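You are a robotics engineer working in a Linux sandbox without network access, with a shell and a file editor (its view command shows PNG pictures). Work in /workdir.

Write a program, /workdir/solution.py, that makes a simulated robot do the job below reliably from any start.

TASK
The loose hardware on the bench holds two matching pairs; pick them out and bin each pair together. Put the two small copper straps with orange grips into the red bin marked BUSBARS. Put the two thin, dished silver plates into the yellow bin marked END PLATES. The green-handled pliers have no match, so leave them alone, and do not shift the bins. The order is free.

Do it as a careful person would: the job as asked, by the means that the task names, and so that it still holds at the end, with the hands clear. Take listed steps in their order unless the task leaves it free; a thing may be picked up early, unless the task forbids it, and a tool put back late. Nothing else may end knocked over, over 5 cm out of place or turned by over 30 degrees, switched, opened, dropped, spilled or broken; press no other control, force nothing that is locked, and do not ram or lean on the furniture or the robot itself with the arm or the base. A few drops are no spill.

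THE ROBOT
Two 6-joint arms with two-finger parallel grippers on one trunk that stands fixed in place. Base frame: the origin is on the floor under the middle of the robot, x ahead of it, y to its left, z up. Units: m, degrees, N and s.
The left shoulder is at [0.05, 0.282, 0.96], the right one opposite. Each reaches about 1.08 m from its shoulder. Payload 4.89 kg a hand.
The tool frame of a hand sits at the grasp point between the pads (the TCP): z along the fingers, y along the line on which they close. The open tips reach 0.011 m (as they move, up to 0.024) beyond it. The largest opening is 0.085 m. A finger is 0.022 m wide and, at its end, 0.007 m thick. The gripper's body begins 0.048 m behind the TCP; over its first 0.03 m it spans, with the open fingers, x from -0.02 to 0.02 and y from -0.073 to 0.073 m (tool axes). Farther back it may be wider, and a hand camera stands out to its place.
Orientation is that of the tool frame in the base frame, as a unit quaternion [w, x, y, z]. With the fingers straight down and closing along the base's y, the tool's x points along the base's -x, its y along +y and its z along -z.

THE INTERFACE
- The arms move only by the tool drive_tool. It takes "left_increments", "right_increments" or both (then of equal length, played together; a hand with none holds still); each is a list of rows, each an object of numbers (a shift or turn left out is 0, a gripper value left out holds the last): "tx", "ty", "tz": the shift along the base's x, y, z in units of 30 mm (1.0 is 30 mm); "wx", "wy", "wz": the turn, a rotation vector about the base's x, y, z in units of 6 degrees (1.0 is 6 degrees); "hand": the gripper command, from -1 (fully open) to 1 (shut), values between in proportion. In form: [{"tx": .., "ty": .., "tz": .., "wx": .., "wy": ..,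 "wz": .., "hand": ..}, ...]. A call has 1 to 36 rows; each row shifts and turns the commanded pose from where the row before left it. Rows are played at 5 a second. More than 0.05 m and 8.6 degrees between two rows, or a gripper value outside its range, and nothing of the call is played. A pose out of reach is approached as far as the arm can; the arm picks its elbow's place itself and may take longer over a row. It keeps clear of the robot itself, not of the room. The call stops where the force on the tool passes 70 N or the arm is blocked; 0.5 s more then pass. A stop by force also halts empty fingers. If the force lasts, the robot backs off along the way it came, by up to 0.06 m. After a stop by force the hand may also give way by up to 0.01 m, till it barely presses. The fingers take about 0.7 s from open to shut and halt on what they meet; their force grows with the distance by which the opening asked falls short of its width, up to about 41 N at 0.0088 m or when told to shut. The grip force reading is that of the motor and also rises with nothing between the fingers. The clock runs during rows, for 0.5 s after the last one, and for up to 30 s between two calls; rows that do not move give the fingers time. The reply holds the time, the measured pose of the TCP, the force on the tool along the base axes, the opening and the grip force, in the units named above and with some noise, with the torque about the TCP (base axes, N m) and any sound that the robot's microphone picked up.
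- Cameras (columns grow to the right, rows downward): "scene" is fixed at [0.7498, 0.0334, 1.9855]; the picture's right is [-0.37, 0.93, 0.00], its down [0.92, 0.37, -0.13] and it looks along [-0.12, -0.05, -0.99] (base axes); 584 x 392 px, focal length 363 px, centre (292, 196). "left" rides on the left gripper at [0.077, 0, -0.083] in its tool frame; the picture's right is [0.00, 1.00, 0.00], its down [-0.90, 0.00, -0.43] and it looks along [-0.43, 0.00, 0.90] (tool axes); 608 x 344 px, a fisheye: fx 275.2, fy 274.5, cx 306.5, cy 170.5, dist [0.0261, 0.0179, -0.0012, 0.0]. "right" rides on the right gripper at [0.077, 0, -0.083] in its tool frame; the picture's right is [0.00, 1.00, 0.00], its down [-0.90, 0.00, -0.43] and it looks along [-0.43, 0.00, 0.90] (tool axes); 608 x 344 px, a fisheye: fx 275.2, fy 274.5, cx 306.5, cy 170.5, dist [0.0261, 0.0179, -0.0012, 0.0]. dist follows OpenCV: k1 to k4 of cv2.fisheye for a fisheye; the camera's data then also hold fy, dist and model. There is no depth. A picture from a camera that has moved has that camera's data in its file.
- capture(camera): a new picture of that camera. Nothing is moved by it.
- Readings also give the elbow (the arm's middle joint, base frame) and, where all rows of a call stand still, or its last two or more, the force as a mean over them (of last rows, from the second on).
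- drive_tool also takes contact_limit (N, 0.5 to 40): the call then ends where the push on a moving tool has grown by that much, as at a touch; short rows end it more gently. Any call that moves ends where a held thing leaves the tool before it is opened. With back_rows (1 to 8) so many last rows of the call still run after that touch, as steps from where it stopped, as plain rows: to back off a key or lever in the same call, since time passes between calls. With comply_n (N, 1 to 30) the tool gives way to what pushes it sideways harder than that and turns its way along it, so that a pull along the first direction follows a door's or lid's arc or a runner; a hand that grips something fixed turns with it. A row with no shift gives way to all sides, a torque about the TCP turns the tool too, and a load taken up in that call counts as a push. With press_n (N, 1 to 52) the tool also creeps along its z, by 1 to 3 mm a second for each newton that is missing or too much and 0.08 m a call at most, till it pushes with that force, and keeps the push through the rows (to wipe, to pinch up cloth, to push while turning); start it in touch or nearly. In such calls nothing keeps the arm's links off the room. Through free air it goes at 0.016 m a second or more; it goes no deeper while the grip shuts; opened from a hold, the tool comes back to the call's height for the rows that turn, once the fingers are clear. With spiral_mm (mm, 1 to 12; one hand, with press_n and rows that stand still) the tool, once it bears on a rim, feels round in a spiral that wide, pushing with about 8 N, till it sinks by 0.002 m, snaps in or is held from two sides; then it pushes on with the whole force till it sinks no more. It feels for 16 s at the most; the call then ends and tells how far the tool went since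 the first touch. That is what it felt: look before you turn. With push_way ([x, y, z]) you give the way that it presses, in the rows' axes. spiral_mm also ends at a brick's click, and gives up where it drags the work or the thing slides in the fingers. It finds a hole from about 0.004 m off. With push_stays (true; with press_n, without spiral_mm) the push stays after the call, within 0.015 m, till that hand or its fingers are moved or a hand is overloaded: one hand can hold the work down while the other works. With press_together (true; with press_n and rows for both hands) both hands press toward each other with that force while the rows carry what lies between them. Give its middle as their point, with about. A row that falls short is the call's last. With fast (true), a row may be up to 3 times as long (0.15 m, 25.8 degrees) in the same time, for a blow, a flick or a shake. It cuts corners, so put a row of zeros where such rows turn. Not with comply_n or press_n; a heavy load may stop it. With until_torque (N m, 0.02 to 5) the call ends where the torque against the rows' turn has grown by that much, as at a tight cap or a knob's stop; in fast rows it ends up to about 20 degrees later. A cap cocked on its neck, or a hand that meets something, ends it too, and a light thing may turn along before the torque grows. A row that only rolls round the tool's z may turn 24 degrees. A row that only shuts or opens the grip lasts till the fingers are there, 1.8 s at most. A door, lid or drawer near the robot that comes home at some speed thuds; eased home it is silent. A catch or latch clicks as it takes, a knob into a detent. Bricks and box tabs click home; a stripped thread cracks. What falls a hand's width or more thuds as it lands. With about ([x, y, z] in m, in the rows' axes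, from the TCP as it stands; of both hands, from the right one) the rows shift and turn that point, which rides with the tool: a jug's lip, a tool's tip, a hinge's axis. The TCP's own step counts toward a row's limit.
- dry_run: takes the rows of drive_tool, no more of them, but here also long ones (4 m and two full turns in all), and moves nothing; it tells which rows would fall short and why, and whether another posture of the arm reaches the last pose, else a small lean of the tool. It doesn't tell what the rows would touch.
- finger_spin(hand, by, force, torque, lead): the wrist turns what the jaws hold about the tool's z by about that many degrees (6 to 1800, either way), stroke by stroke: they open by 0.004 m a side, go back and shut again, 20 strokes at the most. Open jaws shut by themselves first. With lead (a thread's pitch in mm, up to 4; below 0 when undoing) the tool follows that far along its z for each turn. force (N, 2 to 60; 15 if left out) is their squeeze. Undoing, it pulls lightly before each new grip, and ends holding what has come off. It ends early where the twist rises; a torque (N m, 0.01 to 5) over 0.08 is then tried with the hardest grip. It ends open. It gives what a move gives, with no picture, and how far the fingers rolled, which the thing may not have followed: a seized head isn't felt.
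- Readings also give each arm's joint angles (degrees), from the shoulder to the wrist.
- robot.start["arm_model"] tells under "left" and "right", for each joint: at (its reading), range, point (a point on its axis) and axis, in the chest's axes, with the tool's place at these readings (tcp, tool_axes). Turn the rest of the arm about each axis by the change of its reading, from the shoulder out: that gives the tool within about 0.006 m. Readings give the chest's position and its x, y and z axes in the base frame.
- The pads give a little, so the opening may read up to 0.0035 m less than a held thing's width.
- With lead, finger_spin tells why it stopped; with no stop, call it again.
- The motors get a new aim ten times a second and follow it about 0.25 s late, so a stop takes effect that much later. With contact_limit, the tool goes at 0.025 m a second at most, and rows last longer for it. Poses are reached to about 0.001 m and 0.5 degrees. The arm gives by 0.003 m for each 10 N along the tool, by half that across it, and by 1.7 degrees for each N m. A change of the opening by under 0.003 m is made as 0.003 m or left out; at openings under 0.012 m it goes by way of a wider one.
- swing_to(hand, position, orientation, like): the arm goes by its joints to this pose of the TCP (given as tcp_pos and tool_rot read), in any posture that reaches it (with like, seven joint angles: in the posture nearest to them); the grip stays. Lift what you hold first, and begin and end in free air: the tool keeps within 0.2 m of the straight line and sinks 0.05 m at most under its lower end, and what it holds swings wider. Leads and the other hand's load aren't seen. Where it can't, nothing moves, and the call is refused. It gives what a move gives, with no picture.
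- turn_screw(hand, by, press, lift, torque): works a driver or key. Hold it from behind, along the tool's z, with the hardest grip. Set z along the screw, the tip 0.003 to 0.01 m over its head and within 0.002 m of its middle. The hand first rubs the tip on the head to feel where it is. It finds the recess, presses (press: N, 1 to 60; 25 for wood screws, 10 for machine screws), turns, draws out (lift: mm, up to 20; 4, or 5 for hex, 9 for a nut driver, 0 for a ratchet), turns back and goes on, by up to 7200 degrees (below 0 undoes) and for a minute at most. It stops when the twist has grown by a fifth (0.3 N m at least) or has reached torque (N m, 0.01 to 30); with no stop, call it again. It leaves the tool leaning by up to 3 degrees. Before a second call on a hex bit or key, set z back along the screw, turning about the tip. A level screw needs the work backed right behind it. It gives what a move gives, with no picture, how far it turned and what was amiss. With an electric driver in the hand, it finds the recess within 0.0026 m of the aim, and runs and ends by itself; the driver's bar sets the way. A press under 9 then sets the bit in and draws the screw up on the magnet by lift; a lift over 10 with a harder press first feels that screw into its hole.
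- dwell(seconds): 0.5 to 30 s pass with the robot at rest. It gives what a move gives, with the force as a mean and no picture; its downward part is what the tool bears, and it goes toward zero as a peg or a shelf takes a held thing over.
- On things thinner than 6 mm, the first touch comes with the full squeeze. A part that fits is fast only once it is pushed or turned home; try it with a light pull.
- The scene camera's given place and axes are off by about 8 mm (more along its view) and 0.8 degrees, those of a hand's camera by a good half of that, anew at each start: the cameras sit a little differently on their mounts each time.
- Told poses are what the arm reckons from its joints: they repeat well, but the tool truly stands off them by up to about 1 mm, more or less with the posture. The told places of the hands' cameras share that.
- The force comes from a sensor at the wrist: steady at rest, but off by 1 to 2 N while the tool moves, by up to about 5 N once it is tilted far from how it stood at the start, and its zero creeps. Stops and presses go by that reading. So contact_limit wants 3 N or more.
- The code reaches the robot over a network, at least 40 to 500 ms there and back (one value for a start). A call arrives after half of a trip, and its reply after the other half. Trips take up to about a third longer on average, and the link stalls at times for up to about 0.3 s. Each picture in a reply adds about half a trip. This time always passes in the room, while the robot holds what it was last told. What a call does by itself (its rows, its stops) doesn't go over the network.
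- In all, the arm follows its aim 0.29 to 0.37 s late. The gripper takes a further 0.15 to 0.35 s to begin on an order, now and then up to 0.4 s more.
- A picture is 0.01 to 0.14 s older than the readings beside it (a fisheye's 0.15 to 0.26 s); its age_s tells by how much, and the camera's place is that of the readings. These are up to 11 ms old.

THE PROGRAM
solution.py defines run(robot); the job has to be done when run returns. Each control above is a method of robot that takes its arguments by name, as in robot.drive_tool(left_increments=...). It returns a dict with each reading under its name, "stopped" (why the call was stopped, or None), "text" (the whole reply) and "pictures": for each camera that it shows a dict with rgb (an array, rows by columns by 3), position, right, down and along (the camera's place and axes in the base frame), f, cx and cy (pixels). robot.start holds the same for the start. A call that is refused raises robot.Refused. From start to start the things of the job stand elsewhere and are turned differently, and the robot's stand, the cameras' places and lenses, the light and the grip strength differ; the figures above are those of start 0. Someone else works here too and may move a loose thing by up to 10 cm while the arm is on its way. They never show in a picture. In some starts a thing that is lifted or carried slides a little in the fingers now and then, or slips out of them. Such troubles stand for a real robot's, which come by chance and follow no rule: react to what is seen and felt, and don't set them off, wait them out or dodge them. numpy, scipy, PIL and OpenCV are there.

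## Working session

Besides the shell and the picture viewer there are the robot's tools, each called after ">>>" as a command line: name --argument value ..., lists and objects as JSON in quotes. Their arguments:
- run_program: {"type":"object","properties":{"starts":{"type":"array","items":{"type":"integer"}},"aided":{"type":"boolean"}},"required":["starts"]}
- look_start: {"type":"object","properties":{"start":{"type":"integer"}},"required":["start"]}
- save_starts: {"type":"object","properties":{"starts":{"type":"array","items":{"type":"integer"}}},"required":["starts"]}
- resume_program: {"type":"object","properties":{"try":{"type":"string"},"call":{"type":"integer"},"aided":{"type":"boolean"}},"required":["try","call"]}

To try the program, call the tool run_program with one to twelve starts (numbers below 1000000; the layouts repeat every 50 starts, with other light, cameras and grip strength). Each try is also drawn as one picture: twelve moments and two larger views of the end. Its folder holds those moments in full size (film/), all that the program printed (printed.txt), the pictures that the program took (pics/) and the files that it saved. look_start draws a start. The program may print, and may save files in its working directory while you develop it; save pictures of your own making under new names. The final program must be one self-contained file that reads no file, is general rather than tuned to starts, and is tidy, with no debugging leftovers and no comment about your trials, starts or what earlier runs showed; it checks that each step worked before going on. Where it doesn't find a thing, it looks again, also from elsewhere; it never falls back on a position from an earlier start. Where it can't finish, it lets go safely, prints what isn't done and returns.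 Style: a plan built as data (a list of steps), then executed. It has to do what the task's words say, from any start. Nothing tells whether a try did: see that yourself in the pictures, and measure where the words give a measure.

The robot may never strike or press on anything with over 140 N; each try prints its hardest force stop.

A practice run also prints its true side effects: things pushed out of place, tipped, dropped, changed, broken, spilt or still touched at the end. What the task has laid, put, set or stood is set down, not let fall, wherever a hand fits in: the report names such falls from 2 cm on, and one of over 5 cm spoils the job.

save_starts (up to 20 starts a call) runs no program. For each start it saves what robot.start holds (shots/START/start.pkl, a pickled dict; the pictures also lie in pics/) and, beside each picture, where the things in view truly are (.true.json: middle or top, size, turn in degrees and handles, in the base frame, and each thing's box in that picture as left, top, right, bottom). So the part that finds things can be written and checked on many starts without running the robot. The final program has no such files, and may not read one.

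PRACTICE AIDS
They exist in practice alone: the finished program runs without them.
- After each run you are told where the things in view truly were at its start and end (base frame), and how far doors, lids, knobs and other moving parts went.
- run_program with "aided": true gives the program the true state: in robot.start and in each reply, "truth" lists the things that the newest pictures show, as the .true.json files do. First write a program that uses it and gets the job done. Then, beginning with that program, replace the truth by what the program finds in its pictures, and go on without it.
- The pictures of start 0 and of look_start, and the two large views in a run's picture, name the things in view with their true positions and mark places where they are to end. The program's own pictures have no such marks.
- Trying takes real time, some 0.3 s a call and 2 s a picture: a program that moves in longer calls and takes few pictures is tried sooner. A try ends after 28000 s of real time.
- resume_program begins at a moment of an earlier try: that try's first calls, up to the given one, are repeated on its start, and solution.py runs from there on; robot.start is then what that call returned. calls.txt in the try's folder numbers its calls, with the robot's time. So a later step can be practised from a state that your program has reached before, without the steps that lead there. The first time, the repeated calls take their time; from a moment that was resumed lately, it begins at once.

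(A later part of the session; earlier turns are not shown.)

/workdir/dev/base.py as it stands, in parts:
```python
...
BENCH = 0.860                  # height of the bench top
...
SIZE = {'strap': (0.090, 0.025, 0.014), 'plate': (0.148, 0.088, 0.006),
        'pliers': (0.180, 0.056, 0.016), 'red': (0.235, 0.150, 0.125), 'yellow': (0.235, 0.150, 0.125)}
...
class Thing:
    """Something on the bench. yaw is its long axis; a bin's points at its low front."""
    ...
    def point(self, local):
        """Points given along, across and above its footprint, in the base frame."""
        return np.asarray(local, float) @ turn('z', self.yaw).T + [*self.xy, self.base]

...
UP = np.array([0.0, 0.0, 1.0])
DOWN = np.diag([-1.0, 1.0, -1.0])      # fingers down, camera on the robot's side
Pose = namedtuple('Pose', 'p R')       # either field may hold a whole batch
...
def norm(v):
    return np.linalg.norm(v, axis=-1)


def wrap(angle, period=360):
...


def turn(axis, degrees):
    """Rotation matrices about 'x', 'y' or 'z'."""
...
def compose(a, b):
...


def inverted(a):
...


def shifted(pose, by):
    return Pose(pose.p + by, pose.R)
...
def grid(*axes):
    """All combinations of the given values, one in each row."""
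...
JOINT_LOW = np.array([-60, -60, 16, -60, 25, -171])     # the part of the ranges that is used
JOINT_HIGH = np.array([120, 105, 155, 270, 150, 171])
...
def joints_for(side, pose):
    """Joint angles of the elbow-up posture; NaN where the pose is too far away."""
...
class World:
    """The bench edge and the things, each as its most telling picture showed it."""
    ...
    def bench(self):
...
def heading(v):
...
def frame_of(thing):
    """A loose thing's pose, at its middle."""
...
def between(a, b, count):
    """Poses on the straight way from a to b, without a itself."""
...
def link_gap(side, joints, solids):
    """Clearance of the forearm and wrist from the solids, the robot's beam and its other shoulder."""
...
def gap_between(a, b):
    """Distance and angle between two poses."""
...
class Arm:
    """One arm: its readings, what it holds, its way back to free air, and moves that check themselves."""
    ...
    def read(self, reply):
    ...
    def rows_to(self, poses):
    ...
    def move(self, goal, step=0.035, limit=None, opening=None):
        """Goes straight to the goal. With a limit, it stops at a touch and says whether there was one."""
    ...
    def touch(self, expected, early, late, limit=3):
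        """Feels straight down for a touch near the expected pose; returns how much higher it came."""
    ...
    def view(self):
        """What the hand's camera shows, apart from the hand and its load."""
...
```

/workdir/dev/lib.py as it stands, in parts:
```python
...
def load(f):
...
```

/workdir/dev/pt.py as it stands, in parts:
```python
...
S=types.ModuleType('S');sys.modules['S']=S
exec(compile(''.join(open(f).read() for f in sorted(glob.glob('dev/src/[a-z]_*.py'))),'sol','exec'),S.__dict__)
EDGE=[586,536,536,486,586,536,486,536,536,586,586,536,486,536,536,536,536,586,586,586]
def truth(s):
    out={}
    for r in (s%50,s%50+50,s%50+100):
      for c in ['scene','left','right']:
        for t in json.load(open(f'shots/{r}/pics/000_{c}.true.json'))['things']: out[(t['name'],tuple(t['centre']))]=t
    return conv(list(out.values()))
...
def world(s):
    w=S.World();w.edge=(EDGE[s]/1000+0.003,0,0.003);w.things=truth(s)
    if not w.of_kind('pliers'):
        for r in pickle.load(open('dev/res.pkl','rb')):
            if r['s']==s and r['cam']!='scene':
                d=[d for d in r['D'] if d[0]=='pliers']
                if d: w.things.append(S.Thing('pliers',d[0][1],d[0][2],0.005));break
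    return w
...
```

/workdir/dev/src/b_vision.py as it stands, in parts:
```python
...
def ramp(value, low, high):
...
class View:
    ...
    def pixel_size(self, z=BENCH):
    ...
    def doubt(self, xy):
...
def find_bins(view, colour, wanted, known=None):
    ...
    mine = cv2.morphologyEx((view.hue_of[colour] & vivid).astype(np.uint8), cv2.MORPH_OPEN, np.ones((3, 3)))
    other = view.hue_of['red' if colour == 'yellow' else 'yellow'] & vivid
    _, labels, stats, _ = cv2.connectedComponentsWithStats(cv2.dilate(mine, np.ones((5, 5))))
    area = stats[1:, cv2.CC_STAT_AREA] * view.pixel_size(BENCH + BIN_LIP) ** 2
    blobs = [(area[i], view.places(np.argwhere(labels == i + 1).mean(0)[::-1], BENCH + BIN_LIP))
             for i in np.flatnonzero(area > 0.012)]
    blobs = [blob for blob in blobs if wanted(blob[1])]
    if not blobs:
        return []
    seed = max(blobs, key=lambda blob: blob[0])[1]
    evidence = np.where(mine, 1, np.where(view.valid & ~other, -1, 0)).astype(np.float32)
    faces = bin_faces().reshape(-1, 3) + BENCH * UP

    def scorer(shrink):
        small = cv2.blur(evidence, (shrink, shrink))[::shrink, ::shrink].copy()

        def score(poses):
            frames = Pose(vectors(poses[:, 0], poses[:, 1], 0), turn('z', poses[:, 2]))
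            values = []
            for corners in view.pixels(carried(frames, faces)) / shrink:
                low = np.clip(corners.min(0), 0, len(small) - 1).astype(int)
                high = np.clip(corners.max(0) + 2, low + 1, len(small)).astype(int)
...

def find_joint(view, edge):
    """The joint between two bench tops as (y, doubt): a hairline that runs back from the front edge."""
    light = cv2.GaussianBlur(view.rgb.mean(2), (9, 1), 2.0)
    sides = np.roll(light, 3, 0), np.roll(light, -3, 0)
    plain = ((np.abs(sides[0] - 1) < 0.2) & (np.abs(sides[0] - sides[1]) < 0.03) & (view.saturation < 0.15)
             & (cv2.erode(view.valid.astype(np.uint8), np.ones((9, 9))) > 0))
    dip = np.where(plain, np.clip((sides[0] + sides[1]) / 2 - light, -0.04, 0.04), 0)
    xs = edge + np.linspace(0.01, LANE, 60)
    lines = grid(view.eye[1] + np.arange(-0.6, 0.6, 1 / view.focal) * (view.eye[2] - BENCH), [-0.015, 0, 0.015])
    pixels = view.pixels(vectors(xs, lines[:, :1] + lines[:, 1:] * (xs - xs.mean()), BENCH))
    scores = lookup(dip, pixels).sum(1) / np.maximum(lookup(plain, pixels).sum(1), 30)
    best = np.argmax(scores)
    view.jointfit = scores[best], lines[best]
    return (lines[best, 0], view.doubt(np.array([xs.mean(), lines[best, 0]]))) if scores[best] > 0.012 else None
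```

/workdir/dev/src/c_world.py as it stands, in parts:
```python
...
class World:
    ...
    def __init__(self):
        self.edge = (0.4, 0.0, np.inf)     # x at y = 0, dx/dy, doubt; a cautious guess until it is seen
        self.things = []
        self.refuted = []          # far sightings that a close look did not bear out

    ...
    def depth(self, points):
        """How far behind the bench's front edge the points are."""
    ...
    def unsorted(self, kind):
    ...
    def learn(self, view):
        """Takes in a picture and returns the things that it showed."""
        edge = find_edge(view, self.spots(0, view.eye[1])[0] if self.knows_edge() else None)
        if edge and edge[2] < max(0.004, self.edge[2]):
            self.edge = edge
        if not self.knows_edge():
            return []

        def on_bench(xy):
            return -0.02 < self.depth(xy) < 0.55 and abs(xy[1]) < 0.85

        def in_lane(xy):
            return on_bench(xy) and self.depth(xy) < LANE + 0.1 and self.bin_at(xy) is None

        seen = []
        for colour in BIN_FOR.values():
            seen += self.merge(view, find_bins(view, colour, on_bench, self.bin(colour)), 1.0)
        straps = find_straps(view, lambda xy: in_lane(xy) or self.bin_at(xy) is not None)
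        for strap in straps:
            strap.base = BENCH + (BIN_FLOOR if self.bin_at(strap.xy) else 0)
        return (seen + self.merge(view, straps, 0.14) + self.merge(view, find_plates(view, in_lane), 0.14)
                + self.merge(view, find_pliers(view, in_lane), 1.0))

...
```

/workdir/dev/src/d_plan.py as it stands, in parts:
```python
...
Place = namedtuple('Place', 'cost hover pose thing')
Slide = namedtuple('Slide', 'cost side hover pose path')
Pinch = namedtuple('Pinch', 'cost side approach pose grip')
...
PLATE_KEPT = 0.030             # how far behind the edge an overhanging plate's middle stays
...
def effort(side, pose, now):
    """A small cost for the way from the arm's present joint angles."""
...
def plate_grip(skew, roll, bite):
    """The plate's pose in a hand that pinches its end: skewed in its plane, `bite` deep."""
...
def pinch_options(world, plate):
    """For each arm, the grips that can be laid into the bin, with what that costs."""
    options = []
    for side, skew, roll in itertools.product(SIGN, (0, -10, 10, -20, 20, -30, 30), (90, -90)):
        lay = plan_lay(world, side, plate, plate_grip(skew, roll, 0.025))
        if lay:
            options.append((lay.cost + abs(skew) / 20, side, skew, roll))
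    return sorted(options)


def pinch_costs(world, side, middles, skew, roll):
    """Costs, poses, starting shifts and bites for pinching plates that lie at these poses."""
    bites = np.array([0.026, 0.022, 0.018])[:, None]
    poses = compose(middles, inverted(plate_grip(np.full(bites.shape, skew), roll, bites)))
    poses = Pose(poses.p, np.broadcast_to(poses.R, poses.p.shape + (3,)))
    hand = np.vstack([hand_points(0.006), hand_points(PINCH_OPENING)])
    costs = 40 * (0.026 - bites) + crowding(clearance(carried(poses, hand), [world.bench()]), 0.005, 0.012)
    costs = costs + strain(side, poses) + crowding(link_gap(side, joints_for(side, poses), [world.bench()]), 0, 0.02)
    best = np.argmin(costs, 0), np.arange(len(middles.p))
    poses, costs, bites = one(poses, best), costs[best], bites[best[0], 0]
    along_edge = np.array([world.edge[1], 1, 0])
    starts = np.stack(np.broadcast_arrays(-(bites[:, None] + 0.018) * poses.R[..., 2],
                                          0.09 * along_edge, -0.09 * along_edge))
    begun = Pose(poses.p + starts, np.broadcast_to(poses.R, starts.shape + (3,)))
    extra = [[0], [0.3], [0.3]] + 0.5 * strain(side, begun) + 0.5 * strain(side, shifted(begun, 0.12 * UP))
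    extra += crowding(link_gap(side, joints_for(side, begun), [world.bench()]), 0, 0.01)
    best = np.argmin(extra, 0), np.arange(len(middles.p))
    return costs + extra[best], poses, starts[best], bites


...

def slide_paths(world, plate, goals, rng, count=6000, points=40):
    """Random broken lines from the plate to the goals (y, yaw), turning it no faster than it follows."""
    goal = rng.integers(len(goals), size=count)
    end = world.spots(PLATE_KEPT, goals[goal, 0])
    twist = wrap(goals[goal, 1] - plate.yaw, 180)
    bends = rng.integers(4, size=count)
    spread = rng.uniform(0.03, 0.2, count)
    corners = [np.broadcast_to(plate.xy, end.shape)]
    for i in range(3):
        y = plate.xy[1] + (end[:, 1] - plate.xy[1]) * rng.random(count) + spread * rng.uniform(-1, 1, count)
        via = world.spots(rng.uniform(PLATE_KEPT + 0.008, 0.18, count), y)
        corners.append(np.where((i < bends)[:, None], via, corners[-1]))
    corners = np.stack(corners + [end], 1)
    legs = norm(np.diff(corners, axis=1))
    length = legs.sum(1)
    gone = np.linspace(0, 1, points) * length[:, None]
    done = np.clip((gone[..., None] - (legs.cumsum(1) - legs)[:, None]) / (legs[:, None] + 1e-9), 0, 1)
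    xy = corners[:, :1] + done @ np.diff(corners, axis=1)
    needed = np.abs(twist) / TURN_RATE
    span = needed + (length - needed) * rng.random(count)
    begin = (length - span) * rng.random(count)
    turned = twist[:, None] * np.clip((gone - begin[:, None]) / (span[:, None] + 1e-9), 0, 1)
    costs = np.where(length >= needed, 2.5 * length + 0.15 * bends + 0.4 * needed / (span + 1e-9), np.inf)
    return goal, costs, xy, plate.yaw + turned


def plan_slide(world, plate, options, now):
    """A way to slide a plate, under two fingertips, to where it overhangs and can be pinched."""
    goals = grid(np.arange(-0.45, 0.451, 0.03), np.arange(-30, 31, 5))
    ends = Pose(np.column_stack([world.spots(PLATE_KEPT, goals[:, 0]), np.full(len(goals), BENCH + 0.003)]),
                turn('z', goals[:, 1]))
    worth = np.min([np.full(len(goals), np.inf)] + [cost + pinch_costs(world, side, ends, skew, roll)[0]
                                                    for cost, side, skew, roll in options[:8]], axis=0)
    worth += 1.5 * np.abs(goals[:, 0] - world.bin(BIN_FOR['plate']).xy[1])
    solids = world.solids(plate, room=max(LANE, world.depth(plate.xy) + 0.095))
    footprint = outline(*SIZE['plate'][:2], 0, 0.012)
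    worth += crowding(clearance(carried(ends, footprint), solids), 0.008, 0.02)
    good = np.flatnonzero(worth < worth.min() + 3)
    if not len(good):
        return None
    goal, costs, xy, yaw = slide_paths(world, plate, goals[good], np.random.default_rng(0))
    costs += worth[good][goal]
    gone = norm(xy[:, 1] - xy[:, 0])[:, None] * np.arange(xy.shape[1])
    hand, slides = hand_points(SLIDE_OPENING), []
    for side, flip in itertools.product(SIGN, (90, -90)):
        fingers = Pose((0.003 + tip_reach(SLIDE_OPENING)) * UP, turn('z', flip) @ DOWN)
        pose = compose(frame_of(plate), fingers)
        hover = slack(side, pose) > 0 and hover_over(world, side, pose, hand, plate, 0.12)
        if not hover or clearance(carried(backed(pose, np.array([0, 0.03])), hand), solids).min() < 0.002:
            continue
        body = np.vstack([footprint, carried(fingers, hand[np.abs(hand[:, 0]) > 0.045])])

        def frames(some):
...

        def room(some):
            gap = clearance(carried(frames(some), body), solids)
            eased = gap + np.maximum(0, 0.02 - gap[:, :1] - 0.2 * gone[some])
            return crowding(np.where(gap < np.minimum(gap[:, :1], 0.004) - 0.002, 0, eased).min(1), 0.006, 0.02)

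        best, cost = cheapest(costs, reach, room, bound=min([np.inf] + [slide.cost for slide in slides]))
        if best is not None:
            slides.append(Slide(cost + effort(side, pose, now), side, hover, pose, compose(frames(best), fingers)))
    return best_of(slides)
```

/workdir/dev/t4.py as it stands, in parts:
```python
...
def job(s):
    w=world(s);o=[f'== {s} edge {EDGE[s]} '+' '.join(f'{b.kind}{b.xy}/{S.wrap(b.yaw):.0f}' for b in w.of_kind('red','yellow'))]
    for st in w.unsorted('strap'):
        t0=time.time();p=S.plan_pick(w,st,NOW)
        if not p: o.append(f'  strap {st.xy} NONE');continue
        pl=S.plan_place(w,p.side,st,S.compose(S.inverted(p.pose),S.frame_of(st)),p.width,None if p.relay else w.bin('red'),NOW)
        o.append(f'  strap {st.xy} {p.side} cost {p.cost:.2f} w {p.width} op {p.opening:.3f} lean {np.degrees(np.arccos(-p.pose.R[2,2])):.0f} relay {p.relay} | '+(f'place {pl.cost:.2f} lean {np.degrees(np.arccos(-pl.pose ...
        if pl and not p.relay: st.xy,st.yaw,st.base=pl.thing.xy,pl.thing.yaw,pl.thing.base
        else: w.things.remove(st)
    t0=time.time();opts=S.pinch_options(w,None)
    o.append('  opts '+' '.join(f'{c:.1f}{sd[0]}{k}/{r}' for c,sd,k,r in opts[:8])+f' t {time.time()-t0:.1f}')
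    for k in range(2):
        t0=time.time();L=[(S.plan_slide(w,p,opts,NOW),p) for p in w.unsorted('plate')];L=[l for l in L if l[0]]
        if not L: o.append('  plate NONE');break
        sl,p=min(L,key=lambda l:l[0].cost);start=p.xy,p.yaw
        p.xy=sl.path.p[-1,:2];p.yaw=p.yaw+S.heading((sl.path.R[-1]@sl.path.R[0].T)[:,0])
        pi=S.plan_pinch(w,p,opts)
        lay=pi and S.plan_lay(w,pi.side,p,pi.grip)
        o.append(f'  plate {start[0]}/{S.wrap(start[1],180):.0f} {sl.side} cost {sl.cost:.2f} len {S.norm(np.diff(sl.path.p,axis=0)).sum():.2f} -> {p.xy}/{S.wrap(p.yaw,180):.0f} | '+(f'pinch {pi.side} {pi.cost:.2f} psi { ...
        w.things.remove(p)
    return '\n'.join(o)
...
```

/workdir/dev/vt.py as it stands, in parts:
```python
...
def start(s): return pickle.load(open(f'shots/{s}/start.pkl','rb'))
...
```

```bash
cd /workdir; python - <<'EOF'
p='/workdir/dev/src/b_vision.py'; s=open(p).read()
s=s.replace("def find_joint(view, edge):","def find_joint(view, edge, near=None):")
s=s.replace("""    lines = grid(view.eye[1] + np.arange(-0.6, 0.6, 1 / view.focal) * (view.eye[2] - BENCH), [-0.015, 0, 0.015])
""","""    middle, span = (view.eye[1], 0.6 * (view.eye[2] - BENCH)) if near is None else (near, 0.035)
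    lines = grid(middle + np.arange(-span, span, view.pixel_size()), [-0.015, 0, 0.015])
""")
s=s.replace("""    best = np.argmax(scores)
    view.jointfit = scores[best], lines[best]
    return (lines[best, 0], view.doubt(np.array([xs.mean(), lines[best, 0]]))) if scores[best] > 0.012 else None
""","""    y = lines[np.argmax(scores), 0]
    return (y, view.doubt(np.array([xs.mean(), y]))) if scores.max() > (0.02 if near is None else 0.015) else None
""")
open(p,'w').write(s)

p='/workdir/dev/src/c_world.py'; s=open(p).read()
s=s.replace("""        self.things = []
""","""        self.joint = None                  # y and doubt of the joint between two bench tops
        self.things = []
""")
s=s.replace("if edge and edge[2] < max(0.004, self.edge[2]):","if edge and view.upright and edge[2] < max(0.004, self.edge[2]):")
s=s.replace("""            return []

""","""            return []
        joint = find_joint(view, self.edge[0], self.joint and self.joint[0])
        if joint and view.upright and (not self.joint or joint[1] < self.joint[1]):
            self.joint = joint

""")
open(p,'w').write(s)

p='/workdir/dev/src/d_plan.py'; s=open(p).read()
s=s.replace("'cost side hover pose path')","'cost side hover pose path crosses')")
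s=s.replace('''def plan_slide(''','''def crosses_joint(world, ys, yaws):
    """Whether a plate on each path slides onto another bench top; it tends to catch there."""
    if not world.joint:
        return np.zeros(len(ys), bool)
    (length, width, _), angle = SIZE['plate'], np.radians(yaws)
    extent = (length * np.abs(np.sin(angle)) + width * np.abs(np.cos(angle))) / 2
    beyond = np.stack([extent + ys - world.joint[0], extent - ys + world.joint[0]])
    least, margin = np.minimum.accumulate(beyond, -1), 0.006 + world.joint[1]
    return np.any((least < margin) & (beyond > -margin) & (beyond > least + 0.002), (0, 2))


def plan_slide(''')
s=s.replace("""    costs += worth[good][goal]
    gone = norm(xy[:, 1] - xy[:, 0])[:, None] * np.arange(xy.shape[1])
""","""    step, crosses = norm(xy[:, 1] - xy[:, 0]), crosses_joint(world, xy[..., 1], yaw)
    gone = step[:, None] * np.arange(xy.shape[1])
    costs += worth[good][goal] + 4 * crosses + 5 * step * ramp(world.depth(xy), 0.07, PLATE_KEPT).sum(1)
""")
s=s.replace("""            slides.append(Slide(cost + effort(side, pose, now), side, hover, pose, compose(frames(best), fingers)))
""","""            path = compose(frames(best), fingers)
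            slides.append(Slide(cost + effort(side, pose, now), side, hover, pose, path, crosses[best]))
""")
s=s.replace("good = np.flatnonzero(worth < worth.min() + 3)","good = np.flatnonzero(worth < worth.min() + 5)")
s=s.replace("count=6000","count=20000")
s=s.replace("bites = np.array([0.026, 0.022, 0.018])[:, None]","bites = np.array([0.031, 0.027, 0.023, 0.019])[:, None]")
s=s.replace("40 * (0.026 - bites)","40 * (0.031 - bites)")
s=s.replace("plate_grip(skew, roll, 0.025)","plate_grip(skew, roll, 0.028)")
s=s.replace("np.arange(-0.45, 0.451, 0.03)","np.arange(-0.54, 0.481, 0.03)")
open(p,'w').write(s)

p='/workdir/dev/pt.py'; s=open(p).read()
s=s.replace("def truth(s):","JOINT=[70,70,120,120,170,120,170,120,120,70,70,70,120,120,170,70,170,120,120,120]\ndef truth(s):")
s=s.replace("w.things=truth(s)","w.things=truth(s);w.joint=(-JOINT[s]/1000-0.002,0.003)")
s=s.replace("'dev/src/[a-z]_*.py'","'dev/src/[a-d]_*.py'")
open(p,'w').write(s)
p='/workdir/dev/t4.py'; s=open(p).read()
s=s.replace("for st in w.unsorted('strap'):","if len(sys.argv)>2: w.things=[t for t in w.things if t.kind!='strap']\n    for st in w.unsorted('strap'):")
s=s.replace("{sl.side} cost","{sl.side} X{int(sl.crosses)} cost")
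open(p,'w').write(s)
EOF
OMP_NUM_THREADS=1 python dev/t4.py 'range(20)' p | grep -v opts | cut -c1-210
```

```text
== 0 edge 586 red[0.93 0.1 ]/-86 yellow[ 0.92 -0.13]/-180
  plate [0.69 0.09]/11 left X0 cost 1.31 len 0.08 -> [0.62 0.06]/10 | pinch right 0.54 psi 10 from [-0.05 -0.01  0.  ] | way -1 last [12.   76.    0.06  0.01  0.  ] t 1.5
  plate [ 0.75 -0.32]/77 right X0 cost 3.69 len 0.48 -> [ 0.62 -0.15]/-15 | pinch right 1.41 psi -15 from [-0.04  0.01  0.  ] | way -1 last [12.   76.    0.06  0.01  0.  ] t 0.8
== 1 edge 536 red[0.84 0.04]/-80 yellow[ 0.87 -0.22]/-180
  plate [0.64 0.03]/0 left X0 cost 1.67 len 0.07 -> [0.57 0.03]/5 | pinch right 0.70 psi 5 from [0.   0.09 0.  ] | way -1 last [12.   76.    0.06  0.01  0.  ] t 1.9
  plate [ 0.75 -0.49]/65 right X1 cost 7.62 len 0.68 -> [0.57 0.03]/5 | pinch right 0.70 psi 5 from [0.   0.09 0.  ] | way -1 last [12.   76.    0.06  0.01  0.  ] t 1.0
== 2 edge 536 red[0.84 0.15]/98 yellow[ 0.83 -0.12]/78
  plate [0.59 0.11]/80 left X0 cost 3.60 len 0.34 -> [0.57 0.15]/20 | pinch right 1.33 psi 20 from [-0.04 -0.02  0.  ] | way 1 last [12.   82.    0.08  0.01  0.  ] t 2.9
  plate [ 0.6  -0.13]/-80 right X0 cost 3.72 len 0.42 -> [0.57 0.15]/20 | pinch right 1.33 psi 20 from [-0.04 -0.02  0.  ] | way 1 last [12.   82.    0.08  0.01  0.  ] t 0.8
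== 3 edge 486 red[ 0.82 -0.07]/-101 yellow[ 0.82 -0.3 ]/-180
  plate [ 0.58 -0.1 ]/36 left X0 cost 3.09 len 0.24 -> [0.52 0.12]/25 | pinch right 1.29 psi 25 from [0.   0.09 0.  ] | way -1 last [12.   76.    0.06  0.01  0.  ] t 8.2
  plate [ 0.64 -0.53]/-70 right X1 cost 8.35 len 0.68 -> [0.52 0.12]/25 | pinch right 1.29 psi 25 from [0.   0.09 0.  ] | way -1 last [12.   76.    0.06  0.01  0.  ] t 0.9
== 4 edge 586 red[0.94 0.07]/-85 yellow[ 0.9  -0.25]/171
  plate [0.68 0.15]/-15 left X0 cost 1.76 len 0.13 -> [0.62 0.03]/0 | pinch right 0.39 psi 0 from [-0.05  0.    0.  ] | way -1 last [12.   76.    0.06  0.01  0.  ] t 1.5
  plate [ 0.67 -0.3 ]/-43 right X1 cost 6.23 len 0.26 -> [ 0.62 -0.06]/-5 | pinch right 0.56 psi -5 from [-0.05  0.    0.  ] | way -1 last [12.   76.    0.06  0.01  0.  ] t 0.7
== 5 edge 536 red[0.82 0.11]/-84 yellow[ 0.89 -0.22]/-61
  plate [0.61 0.13]/-4 left X0 cost 3.17 len 0.04 -> [0.57 0.12]/-5 | pinch right 2.27 psi 5 from [ 0.   -0.09  0.  ] | way 1 last [12.   82.    0.08  0.01  0.  ] t 1.4
  plate [ 0.61 -0.32]/-78 right X1 cost 8.52 len 0.41 -> [0.57 0.06]/0 | pinch right 2.24 psi 10 from [0.   0.09 0.  ] | way 1 last [12.   82.    0.08  0.01  0.  ] t 0.7
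== 6 edge 486 red[0.83 0.11]/-64 yellow[ 0.84 -0.25]/-137
  plate [0.59 0.2 ]/55 left X0 cost 2.89 len 0.16 -> [0.52 0.15]/25 | pinch right 1.07 psi 25 from [0.   0.09 0.  ] | way -1 last [12.   76.    0.06  0.01  0.  ] t 5.0
  plate [ 0.64 -0.13]/88 right X0 cost 3.30 len 0.33 -> [0.52 0.15]/25 | pinch right 1.07 psi 25 from [0.   0.09 0.  ] | way -1 last [12.   76.    0.06  0.01  0.  ] t 0.8
== 7 edge 536 red[ 0.84 -0.01]/-76 yellow[ 0.87 -0.28]/-180
  plate [0.66 0.01]/-82 right X0 cost 3.46 len 0.42 -> [0.57 0.15]/20 | pinch right 0.62 psi 20 from [-0.04 -0.02  0.  ] | way -1 last [12.   76.    0.06  0.01  0.  ] t 3.6
  plate [ 0.6  -0.47]/-69 right X1 cost 7.28 len 0.52 -> [0.57 0.03]/5 | pinch right 0.70 psi 5 from [0.   0.09 0.  ] | way -1 last [12.   76.    0.06  0.01  0.  ] t 0.8
== 8 edge 536 red[0.86 0.15]/-179 yellow[ 0.9  -0.11]/118
  plate [0.63 0.19]/1 left X0 cost 3.24 len 0.07 -> [0.57 0.15]/0 | pinch right 2.40 psi 20 from [-0.05 -0.02  0.  ] | way -1 last [ 17.    72.     0.06   0.02 -10.  ] t 1.2
  plate [ 0.68 -0.29]/-6 right X1 cost 8.31 len 0.31 -> [ 0.57 -0.  ]/-15 | pinch right 2.89 psi 5 from [0.   0.09 0.  ] | way -1 last [ 17.    72.     0.06   0.02 -10.  ] t 0.6
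== 9 edge 586 red[0.92 0.16]/-180 yellow[ 0.93 -0.11]/146
  plate [0.7  0.14]/-12 left X0 cost 3.24 len 0.10 -> [0.62 0.09]/-10 | pinch right 2.39 psi 10 from [-0.05 -0.01  0.  ] | way -1 last [ 17.    72.     0.06   0.02 -10.  ] t 1.2
  plate [ 0.66 -0.25]/7 right X0 cost 5.26 len 0.17 -> [ 0.62 -0.15]/-20 | pinch right 4.02 psi -10 from [-0.04  0.01  0.  ] | way -1 last [17.   72.    0.06  0.02  0.  ] t 0.5
== 10 edge 586 red[0.94 0.17]/-90 yellow[ 0.88 -0.15]/-74
  plate [0.64 0.28]/81 left X0 cost 4.48 len 0.36 -> [0.62 0.03]/20 | pinch right 2.46 psi 0 from [-0.05 -0.    0.  ] | way -1 last [17.   72.    0.06  0.02 10.  ] t 1.0
  plate [ 0.69 -0.25]/87 right X0 cost 6.45 len 0.43 -> [ 0.62 -0.15]/5 | pinch right 3.89 psi -15 from [0.   0.09 0.  ] | way -1 last [17.   72.    0.06  0.02 10.  ] t 0.5
== 11 edge 536 red[0.87 0.25]/-180 yellow[0.88 0.02]/66
  plate [0.68 0.42]/2 left X0 cost 4.91 len 0.22 -> [0.57 0.24]/25 | pinch right 3.34 psi 15 from [-0.04 -0.01  0.  ] | way 1 last [23.   72.    0.07  0.03  0.  ] t 0.9
  plate [ 0.75 -0.22]/12 right X0 cost 6.49 len 0.19 -> [ 0.57 -0.15]/5 | pinch left 5.40 psi -25 from [-0.04  0.02  0.  ] | way 1 last [30.   66.    0.06  0.03  6.67] t 0.5
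== 12 edge 486 red[0.82 0.21]/-180 yellow[ 0.88 -0.16]/107
  plate [0.58 0.12]/80 left X0 cost 4.84 len 0.30 -> [0.52 0.24]/30 | pinch right 2.70 psi 50 from [-0.03 -0.03  0.  ] | way -1 last [ 17.    72.     0.06   0.02 -10.  ] t 4.1
  plate [ 0.71 -0.29]/-88 right X1 cost 9.10 len 0.46 -> [0.52 0.12]/5 | pinch right 2.70 psi 25 from [0.   0.09 0.  ] | way -1 last [ 17.    72.     0.06   0.02 -10.  ] t 0.4
== 13 edge 536 red[0.87 0.17]/90 yellow[ 0.83 -0.16]/100
  plate [0.62 0.07]/63 left X0 cost 3.41 len 0.29 -> [0.57 0.12]/10 | pinch right 1.44 psi 20 from [-0.04 -0.02  0.  ] | way -1 last [ 12.    76.     0.06   0.01 -10.  ] t 1.1
  plate [ 0.62 -0.24]/-24 right X0 cost 6.86 len 0.06 -> [ 0.57 -0.21]/-30 | pinch left 6.19 psi 0 from [0.   0.09 0.  ] | way -1 last [30.   62.    0.04  0.03 -6.67] t 0.6
== 14 edge 536 red[0.91 0.14]/-90 yellow[ 0.85 -0.2 ]/103
  plate [0.66 0.14]/-75 left X0 cost 3.92 len 0.38 -> [0.57 0.  ]/-5 | pinch right 1.69 psi 5 from [0.   0.09 0.  ] | way -1 last [ 12.    76.     0.06   0.01 -10.  ] t 0.9
  plate [ 0.64 -0.33]/-46 right X1 cost 7.62 len 0.38 -> [0.57 0.03]/-5 | pinch right 1.61 psi 5 from [0.   0.09 0.  ] | way -1 last [ 12.    76.     0.06   0.01 -10.  ] t 0.5
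== 15 edge 536 red[0.83 0.21]/99 yellow[ 0.87 -0.04]/-180
  plate [0.66 0.17]/71 left X0 cost 2.46 len 0.24 -> [0.57 0.15]/25 | pinch right 0.73 psi 25 from [-0.04 -0.02  0.  ] | way -1 last [12.   76.    0.06  0.01  0.  ] t 1.1
  plate [ 0.74 -0.22]/76 right X0 cost 4.64 len 0.41 -> [ 0.57 -0.21]/0 | pinch left 2.32 psi -20 from [-0.05  0.02  0.  ] | way -1 last [17.   72.    0.06  0.02 10.  ] t 0.5
== 16 edge 536 red[ 0.85 -0.2 ]/-172 yellow[ 0.87 -0.4 ]/-180
  plate [ 0.65 -0.14]/-88 right X0 cost 4.17 len 0.48 -> [0.57 0.03]/0 | pinch right 1.06 psi 0 from [ 0.   -0.09  0.  ] | way -1 last [12.   76.    0.06  0.01  0.  ] t 6.1
  plate [ 0.64 -0.62]/77 right X1 cost 7.90 len 0.66 -> [0.57 0.03]/5 | pinch right 0.70 psi 5 from [0.   0.09 0.  ] | way -1 last [12.   76.    0.06  0.01  0.  ] t 0.9
== 17 edge 586 red[0.92 0.19]/-83 yellow[ 0.9  -0.19]/-24
  plate [0.69 0.06]/17 left X0 cost 2.23 len 0.08 -> [0.62 0.09]/15 | pinch right 1.29 psi 15 from [-0.04 -0.01  0.  ] | way 1 last [12.   82.    0.08  0.01  0.  ] t 0.9
  plate [ 0.65 -0.34]/-70 right X0 cost 4.90 len 0.23 -> [ 0.62 -0.21]/-30 | pinch right 3.48 psi -20 from [-0.03  0.01  0.  ] | way 1 last [ 12.    82.     0.08   0.01 -10.  ] t 0.4
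== 18 edge 586 red[0.97 0.12]/81 yellow[ 0.93 -0.2 ]/-96
  plate [ 0.76 -0.4 ]/-7 right X0 cost 4.88 len 0.26 -> [ 0.62 -0.18]/0 | pinch right 3.79 psi -20 from [-0.05  0.02  0.  ] | way -1 last [17.   72.    0.06  0.02 10.  ] t 0.6
  plate [0.71 0.19]/-66 left X0 cost 5.16 len 0.44 -> [ 0.62 -0.03]/15 | pinch right 2.61 psi -5 from [-0.04  0.    0.  ] | way -1 last [17.   72.    0.06  0.02 10.  ] t 0.4
== 19 edge 586 red[0.92 0.05]/-179 yellow[ 0.9  -0.19]/-152
  plate [0.73 0.02]/-86 left X0 cost 3.19 len 0.39 -> [0.62 0.18]/20 | pinch right 0.62 psi 20 from [-0.04 -0.02  0.  ] | way -1 last [12.   76.    0.06  0.01  0.  ] t 0.8
  plate [ 0.79 -0.4 ]/-2 right X0 cost 4.17 len 0.26 -> [ 0.62 -0.21]/-30 | pinch right 2.73 psi -20 from [-0.03  0.01  0.  ] | way -1 last [ 12.    76.     0.06   0.01 -10.  ] t 0.5
```

```bash
cd /workdir; cat dev/base.py > solution.py; cat >> solution.py <<'EOF'
def tr(robot,arm):
    r=robot.capture(camera='right')
    t=min((t for t in r['truth'] if t['name']=='end plate' and t['centre'][0]<0.85),key=lambda t:norm(np.array(t['centre'][:2])-arm.pose.p[:2]))
    return Thing('plate',np.array(t['centre'][:2]),t['yaw'])
def run(robot):
    np.set_printoptions(suppress=True,precision=4,linewidth=200)
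    A=Arm(robot,'right')
    def drag(pl,x,y,a,step,f):
        seat=compose(inverted(frame_of(pl)),A.pose)
        goal=frame_of(Thing('plate',np.array([x,y]),pl.yaw+a));stops=0
        for _ in range(4):
            now=compose(A.pose,inverted(seat))
            n=int(norm(goal.p-now.p)/step)+1
            ps=compose(between(now,goal,n),seat);ps.p[:,2]=A.pose.p[2]
            rep=robot.drive_tool(right_increments=([{'tx':0.}]*3+A.rows_to(ps))[:36],press_n=f);A.read(rep);A.aim=A.pose
            stops+=bool(rep['stopped'])
            if not rep['stopped'] and n<=33: break
        new=tr(robot,A);exp=compose(A.pose,inverted(seat))
        return new,'off %s dyaw %.0f stops %d F %s T %s'%(((new.xy-exp.p[:2])*1000).round(),wrap(new.yaw-heading(exp.R[:,0])),stops,rep['right_ft_force'],rep['right_wrist_torque'])
    def regrip(pl,off):
        A.move(shifted(A.pose,0.012*UP))
        R=min((turn('z',pl.yaw+k)@DOWN for k in (90,-90)),key=lambda R:gap_between(Pose(A.pose.p,R),A.pose)[1])
        P=Pose(pl.point([*off,0.0287]),R);A.move(shifted(P,0.007*UP));A.touch(P,0.005,0.005,4)
    pl=tr(robot,A)
    pl,txt=drag(pl,0.68,-0.22,0,0.01,12)
    for i,(step,f,a) in enumerate([(0.008,12,0),(0.008,12,0),(0.008,12,-20),(0.008,12,-20),(0.008,20,0),(0.008,20,0),(0.02,12,-20),(0.02,12,-20),(0.008,12,0),(0.008,12,0),(0.008,20,30),(0.008,20,30),(0.008,12,40),(0.008,12,40),(0.02,20,-30),(0.02,20,-30)]):
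        s=-1 if pl.xy[1]>-0.07 else 1
        d=turn('z',pl.yaw+a*0.2).T@[0,-s,0]
        off=np.clip(d[:2]*0.07,[-0.035,-0.027],[0.035,0.027])
        regrip(pl,off);y0=pl.yaw
        pl,txt=drag(pl,0.68,-0.07+s*0.125,a,step,f)
        print('dir',s,step,f,'turn',a,'yaw',y0,'seat',off,txt)
EOF
```

```text
(no output)
```

>>> resume_program --try "019_start0" --call 168 --aided true

```text
start 0: the program ran to its end; ended at 528 s after 88 calls; force stops 2, the hardest at 70 N; side effects: endplate is still touched; picture: runs/024_start0/film.png
truly, at the start (base frame, m): copper busbar middle [0.795, 0.319, 0.867], turned 110.0 degrees; parts bin middle [0.929, 0.102, 0.922], turned 4.0 degrees; copper busbar middle [0.624, -0.133, 0.867], turned -110.0 degrees; end plate middle [0.695, 0.086, 0.863], turned -169.0 degrees; parts bin middle [0.92, -0.131, 0.922], turned -90.0 degrees; end plate middle [0.754, -0.321, 0.863], turned -103.0 degrees
truly, at the end (base frame, m): copper busbar middle [0.893, 0.1, 0.871], turned 93.0 degrees; parts bin middle [0.929, 0.102, 0.922], turned 4.0 degrees; copper busbar middle [0.966, 0.105, 0.871], turned -86.0 degrees; end plate middle [0.958, -0.124, 0.867], turned -180.0 degrees; parts bin middle [0.921, -0.131, 0.922], turned -90.0 degrees; end plate middle [0.712, -0.062, 0.863], turned -84.0 degrees; tester start button middle [1.105, -0.051, 0.913], slid to -0.0 (shut 0.0, open 0.005); press screw handwheel middle [0.94, -0.51, 0.946], turned to 0.0 degrees (shut 0.0, open 1800.0); tester mode dial middle [1.105, 0.012, 0.918], turned to 0.0 degrees (shut 0.0, open 100.0)
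truly, parts that move: press screw handwheel turns from 0 (shut) to 1800 (open) degrees: 0 at the start, 0 to 0 on the way, 0 at the end; press jaw slides from 0 (shut) to 20 (open) mm: 0 at the start, 0 to 0 on the way, 0 at the end; tester start button slides from 0 (shut) to 5 (open) mm: -0 at the start, -0 to -0 on the way, -0 at the end; tester mode dial turns from 0 (shut) to 100 (open) degrees: 0 at the start, 0 to 0 on the way, 0 at the end; tester power switch turns from 0 (shut) to 90 (open) degrees: 0 at the start, 0 to 0 on the way, 0 at the end
dir 1 0.008 12 turn 0 yaw -103.0 seat [0.035  0.0157] off [  19. -199.] dyaw 13 stops 0 F [0.7, -7.3, 13.2] T [-0.31, -0.01, 0.01]
dir 1 0.008 12 turn 0 yaw -90.0 seat [ 0.035 -0.   ] off [  19. -200.] dyaw -0 stops 0 F [2.7, -2.6, 11.2] T [-0.18, 0.03, 0.08]
dir 1 0.008 12 turn -20 yaw -90.0 seat [0.035  0.0049] off [  17. -197.] dyaw 20 stops 0 F [3.4, -2.3, 12.1] T [-0.21, 0.15, 0.04]
dir 1 0.008 12 turn -20 yaw -90.0 seat [0.035  0.0049] off [  17. -199.] dyaw 20 stops 0 F [3.0, -2.9, 12.0] T [0.01, 0.1, 0.01]
dir 1 0.008 20 turn 0 yaw -90.0 seat [ 0.035 -0.   ] off [  16. -195.] dyaw 0 stops 1 F [2.8, -12.0, 18.8] T [-0.59, 0.25, 0.11]
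dir 1 0.008 20 turn 0 yaw -90.0 seat [ 0.035 -0.   ] off [  16. -196.] dyaw 0 stops 0 F [1.0, -13.1, 21.3] T [-0.6, 0.09, 0.03]
dir 1 0.02 12 turn -20 yaw -90.0 seat [0.035  0.0049] off [  19. -198.] dyaw 20 stops 0 F [0.8, -5.3, 9.2] T [-0.16, 0.24, 0.15]
dir 1 0.02 12 turn -20 yaw -90.0 seat [0.035  0.0049] off [  18. -198.] dyaw 20 stops 0 F [3.4, -2.0, 10.1] T [-0.07, 0.04, 0.05]
dir 1 0.008 12 turn 0 yaw -90.0 seat [ 0.035 -0.   ] off [  18. -199.] dyaw 0 stops 0 F [2.4, -3.2, 11.1] T [0.17, 0.16, -0.03]
dir 1 0.008 12 turn 0 yaw -90.0 seat [ 0.035 -0.   ] off [  19. -198.] dyaw -0 stops 0 F [2.3, -6.0, 11.1] T [-0.36, 0.1, 0.05]
dir 1 0.008 20 turn 30 yaw -90.0 seat [ 0.035  -0.0073] off [  21. -196.] dyaw -30 stops 0 F [-4.5, -7.4, 19.5] T [-0.27, 0.08, 0.08]
dir 1 0.008 20 turn 30 yaw -90.0 seat [ 0.035  -0.0073] off [  24. -196.] dyaw -29 stops 1 F [-5.7, -9.1, 20.8] T [-0.48, -0.01, -0.24]
dir 1 0.008 12 turn 40 yaw -90.0 seat [ 0.035  -0.0097] off [ 47. -99.] dyaw -23 stops 0 F [1.8, -3.8, 11.0] T [-0.32, 0.03, 0.02]
dir -1 0.008 12 turn 40 yaw -73.0 seat [-0.035  0.027] off [-1. -1.] dyaw -1 stops 0 F [1.5, 5.2, 12.2] T [0.04, 0.21, -0.05]
dir 1 0.02 20 turn -30 yaw -34.0 seat [ 0.035 -0.027] off [ 3. -7.] dyaw 0 stops 0 F [1.9, -6.8, 19.8] T [-0.52, 0.04, 0.03]
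dir -1 0.02 20 turn -30 yaw -64.0 seat [-0.035   0.0239] off [ 32. 130.] dyaw 10 stops 0 F [0.1, 7.3, 20.7] T [0.51, 0.09, 0.03]
```

```bash
cd /workdir; cat > dev/t6.py <<'EOF'
import sys; sys.path.insert(0,'dev')
from pt import *
np.set_printoptions(suppress=True,precision=2,linewidth=200)
d=pickle.load(open('shots/0/start.pkl','rb'));print(d['arm_model']['right']['range'])
for e in (0.49,0.54,0.59):
  w=S.World();w.edge=(e,0,0.003)
  for side in ('right','left'):
    print('edge',e,side,' y=',' '.join('%5.2f'%y for y in np.arange(-0.6,0.01,0.05)))
    for psi in range(-75,76,15):
        o=[]
        for y in np.arange(-0.6,0.01,0.05):
            R=S.turn('z',psi)@S.turn('y',90)@S.turn('z',90)
            P=S.Pose(np.array([e-0.035,y,0.863]),R);q=S.joints_for(side,P)
            bad=''
            if np.isnan(q).any(): bad='nan'
            else:
                bad=''.join(str(i) for i in range(5) if not S.JOINT_LOW[i]<q[i]<S.JOINT_HIGH[i])
                if S.link_gap(side,q,[w.bench()])<0: bad+='L'
            o.append('%5s'%(bad or '.'))
        print('   psi %4d       '%psi,' '.join(o))
EOF
python dev/t6.py
```

```text
[[-170.0, 170.0], [-95.0, 112.0], [0.0, 0.0], [2.0, 164.0], [-66.0, 273.0], [-170.0, 170.0], [-175.0, 175.0]]
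edge 0.49 right  y= -0.60 -0.55 -0.50 -0.45 -0.40 -0.35 -0.30 -0.25 -0.20 -0.15 -0.10 -0.05  0.00
   psi  -75           34    34    34    34     4     4     4     4     4     4     .     .     .
   psi  -60            3     3     3    34    34    34     4     4     4     4     4     4     4
   psi  -45           3L     3     3     3     3    34    34     4     4     4     4     4     4
   psi  -30          03L    3L    3L    3L     3     3     3    34    34     4     4     4     4
   psi  -15          03L   03L   03L    3L    3L     3     3     3     3     3     4     4     4
   psi    0         034L  034L  034L  034L    3L    3L    3L    3L    3L    3L    3L    3L     L
   psi   15           04    04   024   024  034L   34L    3L    3L     3     3     3     3     3
   psi   30           04    04    04    04   024   34L   34L    3L     3     3     3     3     3
   psi   45            0     0     0    04    04     4     4   34L    34     3     3     3     3
   psi   60            0     0     0     0     .     4     4     4    34    34    34     3     3
   psi   75            0     0     0     .     .     .     .     4     4     4    34    34    34
edge 0.49 left  y= -0.60 -0.55 -0.50 -0.45 -0.40 -0.35 -0.30 -0.25 -0.20 -0.15 -0.10 -0.05  0.00
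   psi  -75          nan   nan     L     L     L     L     L     L     L     L     L     .    34
   psi  -60          nan   nan     L     L     L     L     .     .     .     .     .     3     3
   psi  -45          nan   nan     .     .     .     .     .     .     .     .     .     3     3
   psi  -30          nan   nan   nan     .     .     .     .     .     .     .     .     3     3
   psi  -15          nan   nan   nan   nan     L     L     L     L     .     .     .     .     3
   psi    0          nan   nan   nan   nan   nan    4L    4L    4L    4L    4L     L     L     L
   psi   15          nan   nan   nan   nan   nan   nan   24L    4L    4L    4L     4     4     4
   psi   30          nan   nan   nan   nan   nan   nan   nan     4     4     4     4     4     4
   psi   45          nan   nan   nan   nan   nan   nan   nan   nan    24     4     4     4     4
   psi   60          nan   nan   nan   nan   nan   nan   nan   nan   nan     2     4     4     4
   psi   75          nan   nan   nan   nan   nan   nan   nan   nan   nan   nan     2     .     .
edge 0.54 right  y= -0.60 -0.55 -0.50 -0.45 -0.40 -0.35 -0.30 -0.25 -0.20 -0.15 -0.10 -0.05  0.00
   psi  -75           34    34     4     4     4     4     4     4     4     4     4     .     .
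   psi  -60            3     3     3    34    34     4     4     4     4     4     4     4     4
   psi  -45            3     3     3     3     3    34    34     4     4     4     4     4     4
   psi  -30           3L     3     3     3     3     3     3    34     4     4     4     4     4
   psi  -15          03L    3L    3L    3L     3     3     3     3     3     3     .     4     4
   psi    0          034  034L    3L    3L    3L     3     3     3     3     3     3     .     .
   psi   15          034   034   034   34L    3L    3L     3     3     3     3     3     3     .
   psi   30           04    04    04    04   34L   34L     3     3     3     3     3     3     3
   psi   45           04    04    04     4     4     4    34    34     3     3     3     3     3
   psi   60            0     0     .     .     4     4     4     4    34    34     3     3     3
   psi   75            0     .     .     .     .     .     4     4     4     4    34     4     4
edge 0.54 left  y= -0.60 -0.55 -0.50 -0.45 -0.40 -0.35 -0.30 -0.25 -0.20 -0.15 -0.10 -0.05  0.00
   psi  -75          nan   nan     L     L     L     L     L     L     L     L     L     .     4
   psi  -60          nan   nan     L     L     L     .     .     .     .     .     .     .     3
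   psi  -45          nan   nan     2     .     .     .     .     .     .     .     .     .     3
   psi  -30          nan   nan   nan     .     .     .     .     .     .     .     .     .     3
   psi  -15          nan   nan   nan   nan     .     .     .     .     .     .     .     .     .
   psi    0          nan   nan   nan   nan   nan    24     4     4     4     .     .     .     .
   psi   15          nan   nan   nan   nan   nan   nan   nan     4     4     4     4     4     4
   psi   30          nan   nan   nan   nan   nan   nan   nan    24     4     4     4     4     4
   psi   45          nan   nan   nan   nan   nan   nan   nan   nan   nan     4     4     4     4
   psi   60          nan   nan   nan   nan   nan   nan   nan   nan   nan   nan     4     4     4
   psi   75          nan   nan   nan   nan   nan   nan   nan   nan   nan   nan   nan     .     .
edge 0.59 right  y= -0.60 -0.55 -0.50 -0.45 -0.40 -0.35 -0.30 -0.25 -0.20 -0.15 -0.10 -0.05  0.00
   psi  -75            4     4     4     4     4     4     4     4     4     4     4     4     .
   psi  -60            3     3     3     4     4     4     4     4     4     4     4     4     4
   psi  -45            3     3     3     3     3     4     4     4     4     4     4     4     4
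   psi  -30            3     3     3     3     3     3     3     .     4     4     4     4     4
   psi  -15            3     3     3     3     3     3     3     3     3     .     .     .     4
   psi    0           03     3    3L     3     3     3     3     3     3     3     .     .     .
   psi   15          034   034    34     3     3     3     3     3     3     3     3     .     .
   psi   30           04    04    34    34    34    34     3     3     3     3     3     3     .
   psi   45           04    04     4     4     4    34    34    34     3     3     3     3     .
   psi   60            0     .     4     4     4     4     4    34    34    34     3     .     .
   psi   75            .     .     .     .     .     4     4     4     4     4     4     4     4
edge 0.59 left  y= -0.60 -0.55 -0.50 -0.45 -0.40 -0.35 -0.30 -0.25 -0.20 -0.15 -0.10 -0.05  0.00
   psi  -75          nan   nan   nan     L     L     L     L     L     L     L     .     .     4
   psi  -60          nan   nan    2L     L     .     .     .     .     .     .     .     .     .
   psi  -45          nan   nan   nan     .     .     .     .     .     .     .     .     .     .
   psi  -30          nan   nan   nan     2     .     .     .     .     .     .     .     .     .
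   psi  -15          nan   nan   nan   nan     2     .     .     .     .     .     .     .     .
   psi    0          nan   nan   nan   nan   nan   nan     4     .     .     .     .     .     .
   psi   15          nan   nan   nan   nan   nan   nan   nan     4     4     4     4     4     4
   psi   30          nan   nan   nan   nan   nan   nan   nan   nan     4     4     4     4     4
   psi   45          nan   nan   nan   nan   nan   nan   nan   nan   nan     4     4     4     4
   psi   60          nan   nan   nan   nan   nan   nan   nan   nan   nan   nan     4     4     4
   psi   75          nan   nan   nan   nan   nan   nan   nan   nan   nan   nan   nan     2     .
```

```bash
cd /workdir; cat dev/base.py > solution.py; cat >> solution.py <<'EOF'
def tr(robot,arm):
    r=robot.capture(camera='right')
    t=min((t for t in r['truth'] if t['name']=='end plate' and t['centre'][0]<0.85),key=lambda t:norm(np.array(t['centre'][:2])-arm.pose.p[:2]))
    return Thing('plate',np.array(t['centre'][:2]),t['yaw'])
def run(robot):
    np.set_printoptions(suppress=True,precision=4,linewidth=200)
    A=Arm(robot,'right');J=-0.071
    def drag(x,y,a):
        goal=Pose(np.array([x,y,A.pose.p[2]]),turn('z',a)@A.pose.R)
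        for _ in range(4):
            n=int(norm(goal.p-A.pose.p)/0.008)+1
            rep=robot.drive_tool(right_increments=([{'tx':0.}]*3+A.rows_to(between(A.pose,goal,n)))[:36],press_n=12);A.read(rep);A.aim=A.pose
            if not rep['stopped'] and n<=33: break
    def regrip(pl):
        A.move(shifted(A.pose,0.014*UP))
        R=min((turn('z',pl.yaw+k)@DOWN for k in (90,-90)),key=lambda R:gap_between(Pose(A.pose.p,R),A.pose)[1])
        P=Pose(pl.point([0,0,0.0287]),R);A.move(shifted(P,0.007*UP));A.touch(P,0.005,0.005,4)
    pl=tr(robot,A);drag(0.68,-0.22,0);s=1
    for i in range(36):
        mode=i//2%3
        pl=tr(robot,A)
        if norm(pl.xy-A.pose.p[:2])>0.006: regrip(pl)
        a=0 if i%6 or not i else (-18 if i<30 else 18)
        ang=np.radians(pl.yaw+a);ext=0.074*abs(np.sin(ang))+0.044*abs(np.cos(ang))
        drag(0.68,J-s*(ext+0.05),a)
        y0=A.pose.p[1]
        if mode==0: rep=robot.drive_tool(right_increments=[{'tx':0.}]*3+[{'ty':s*0.049/0.03}]*2,press_n=16)
        elif mode==1: rep=robot.drive_tool(right_increments=[{'tz':-0.005/0.03},{'tx':0.},{'tx':0.},{'ty':s*0.098/0.03},{'tx':0.},{'tx':0.},{'tz':0.005/0.03}],fast=True)
        else: rep=robot.drive_tool(right_increments=[{'tz':-0.005/0.03},{'tx':0.},{'tx':0.},{'ty':s*0.049/0.03},{'ty':s*0.049/0.03},{'tx':0.},{'tx':0.},{'tz':0.005/0.03}],fast=True)
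        A.read(rep);A.aim=A.pose
        new=tr(robot,A);off=(new.xy-A.pose.p[:2])*1000
        print('dir',s,'mode',mode,'yaw',pl.yaw+a,'->',new.yaw,'off',off.round(),'went %.3f'%(A.pose.p[1]-y0),'z %.4f'%A.pose.p[2],rep['right_ft_force'],rep['stopped'])
        if s*(new.xy[1]-J)+ext>0.02: s=-s
EOF
```

```text
(no output)
```

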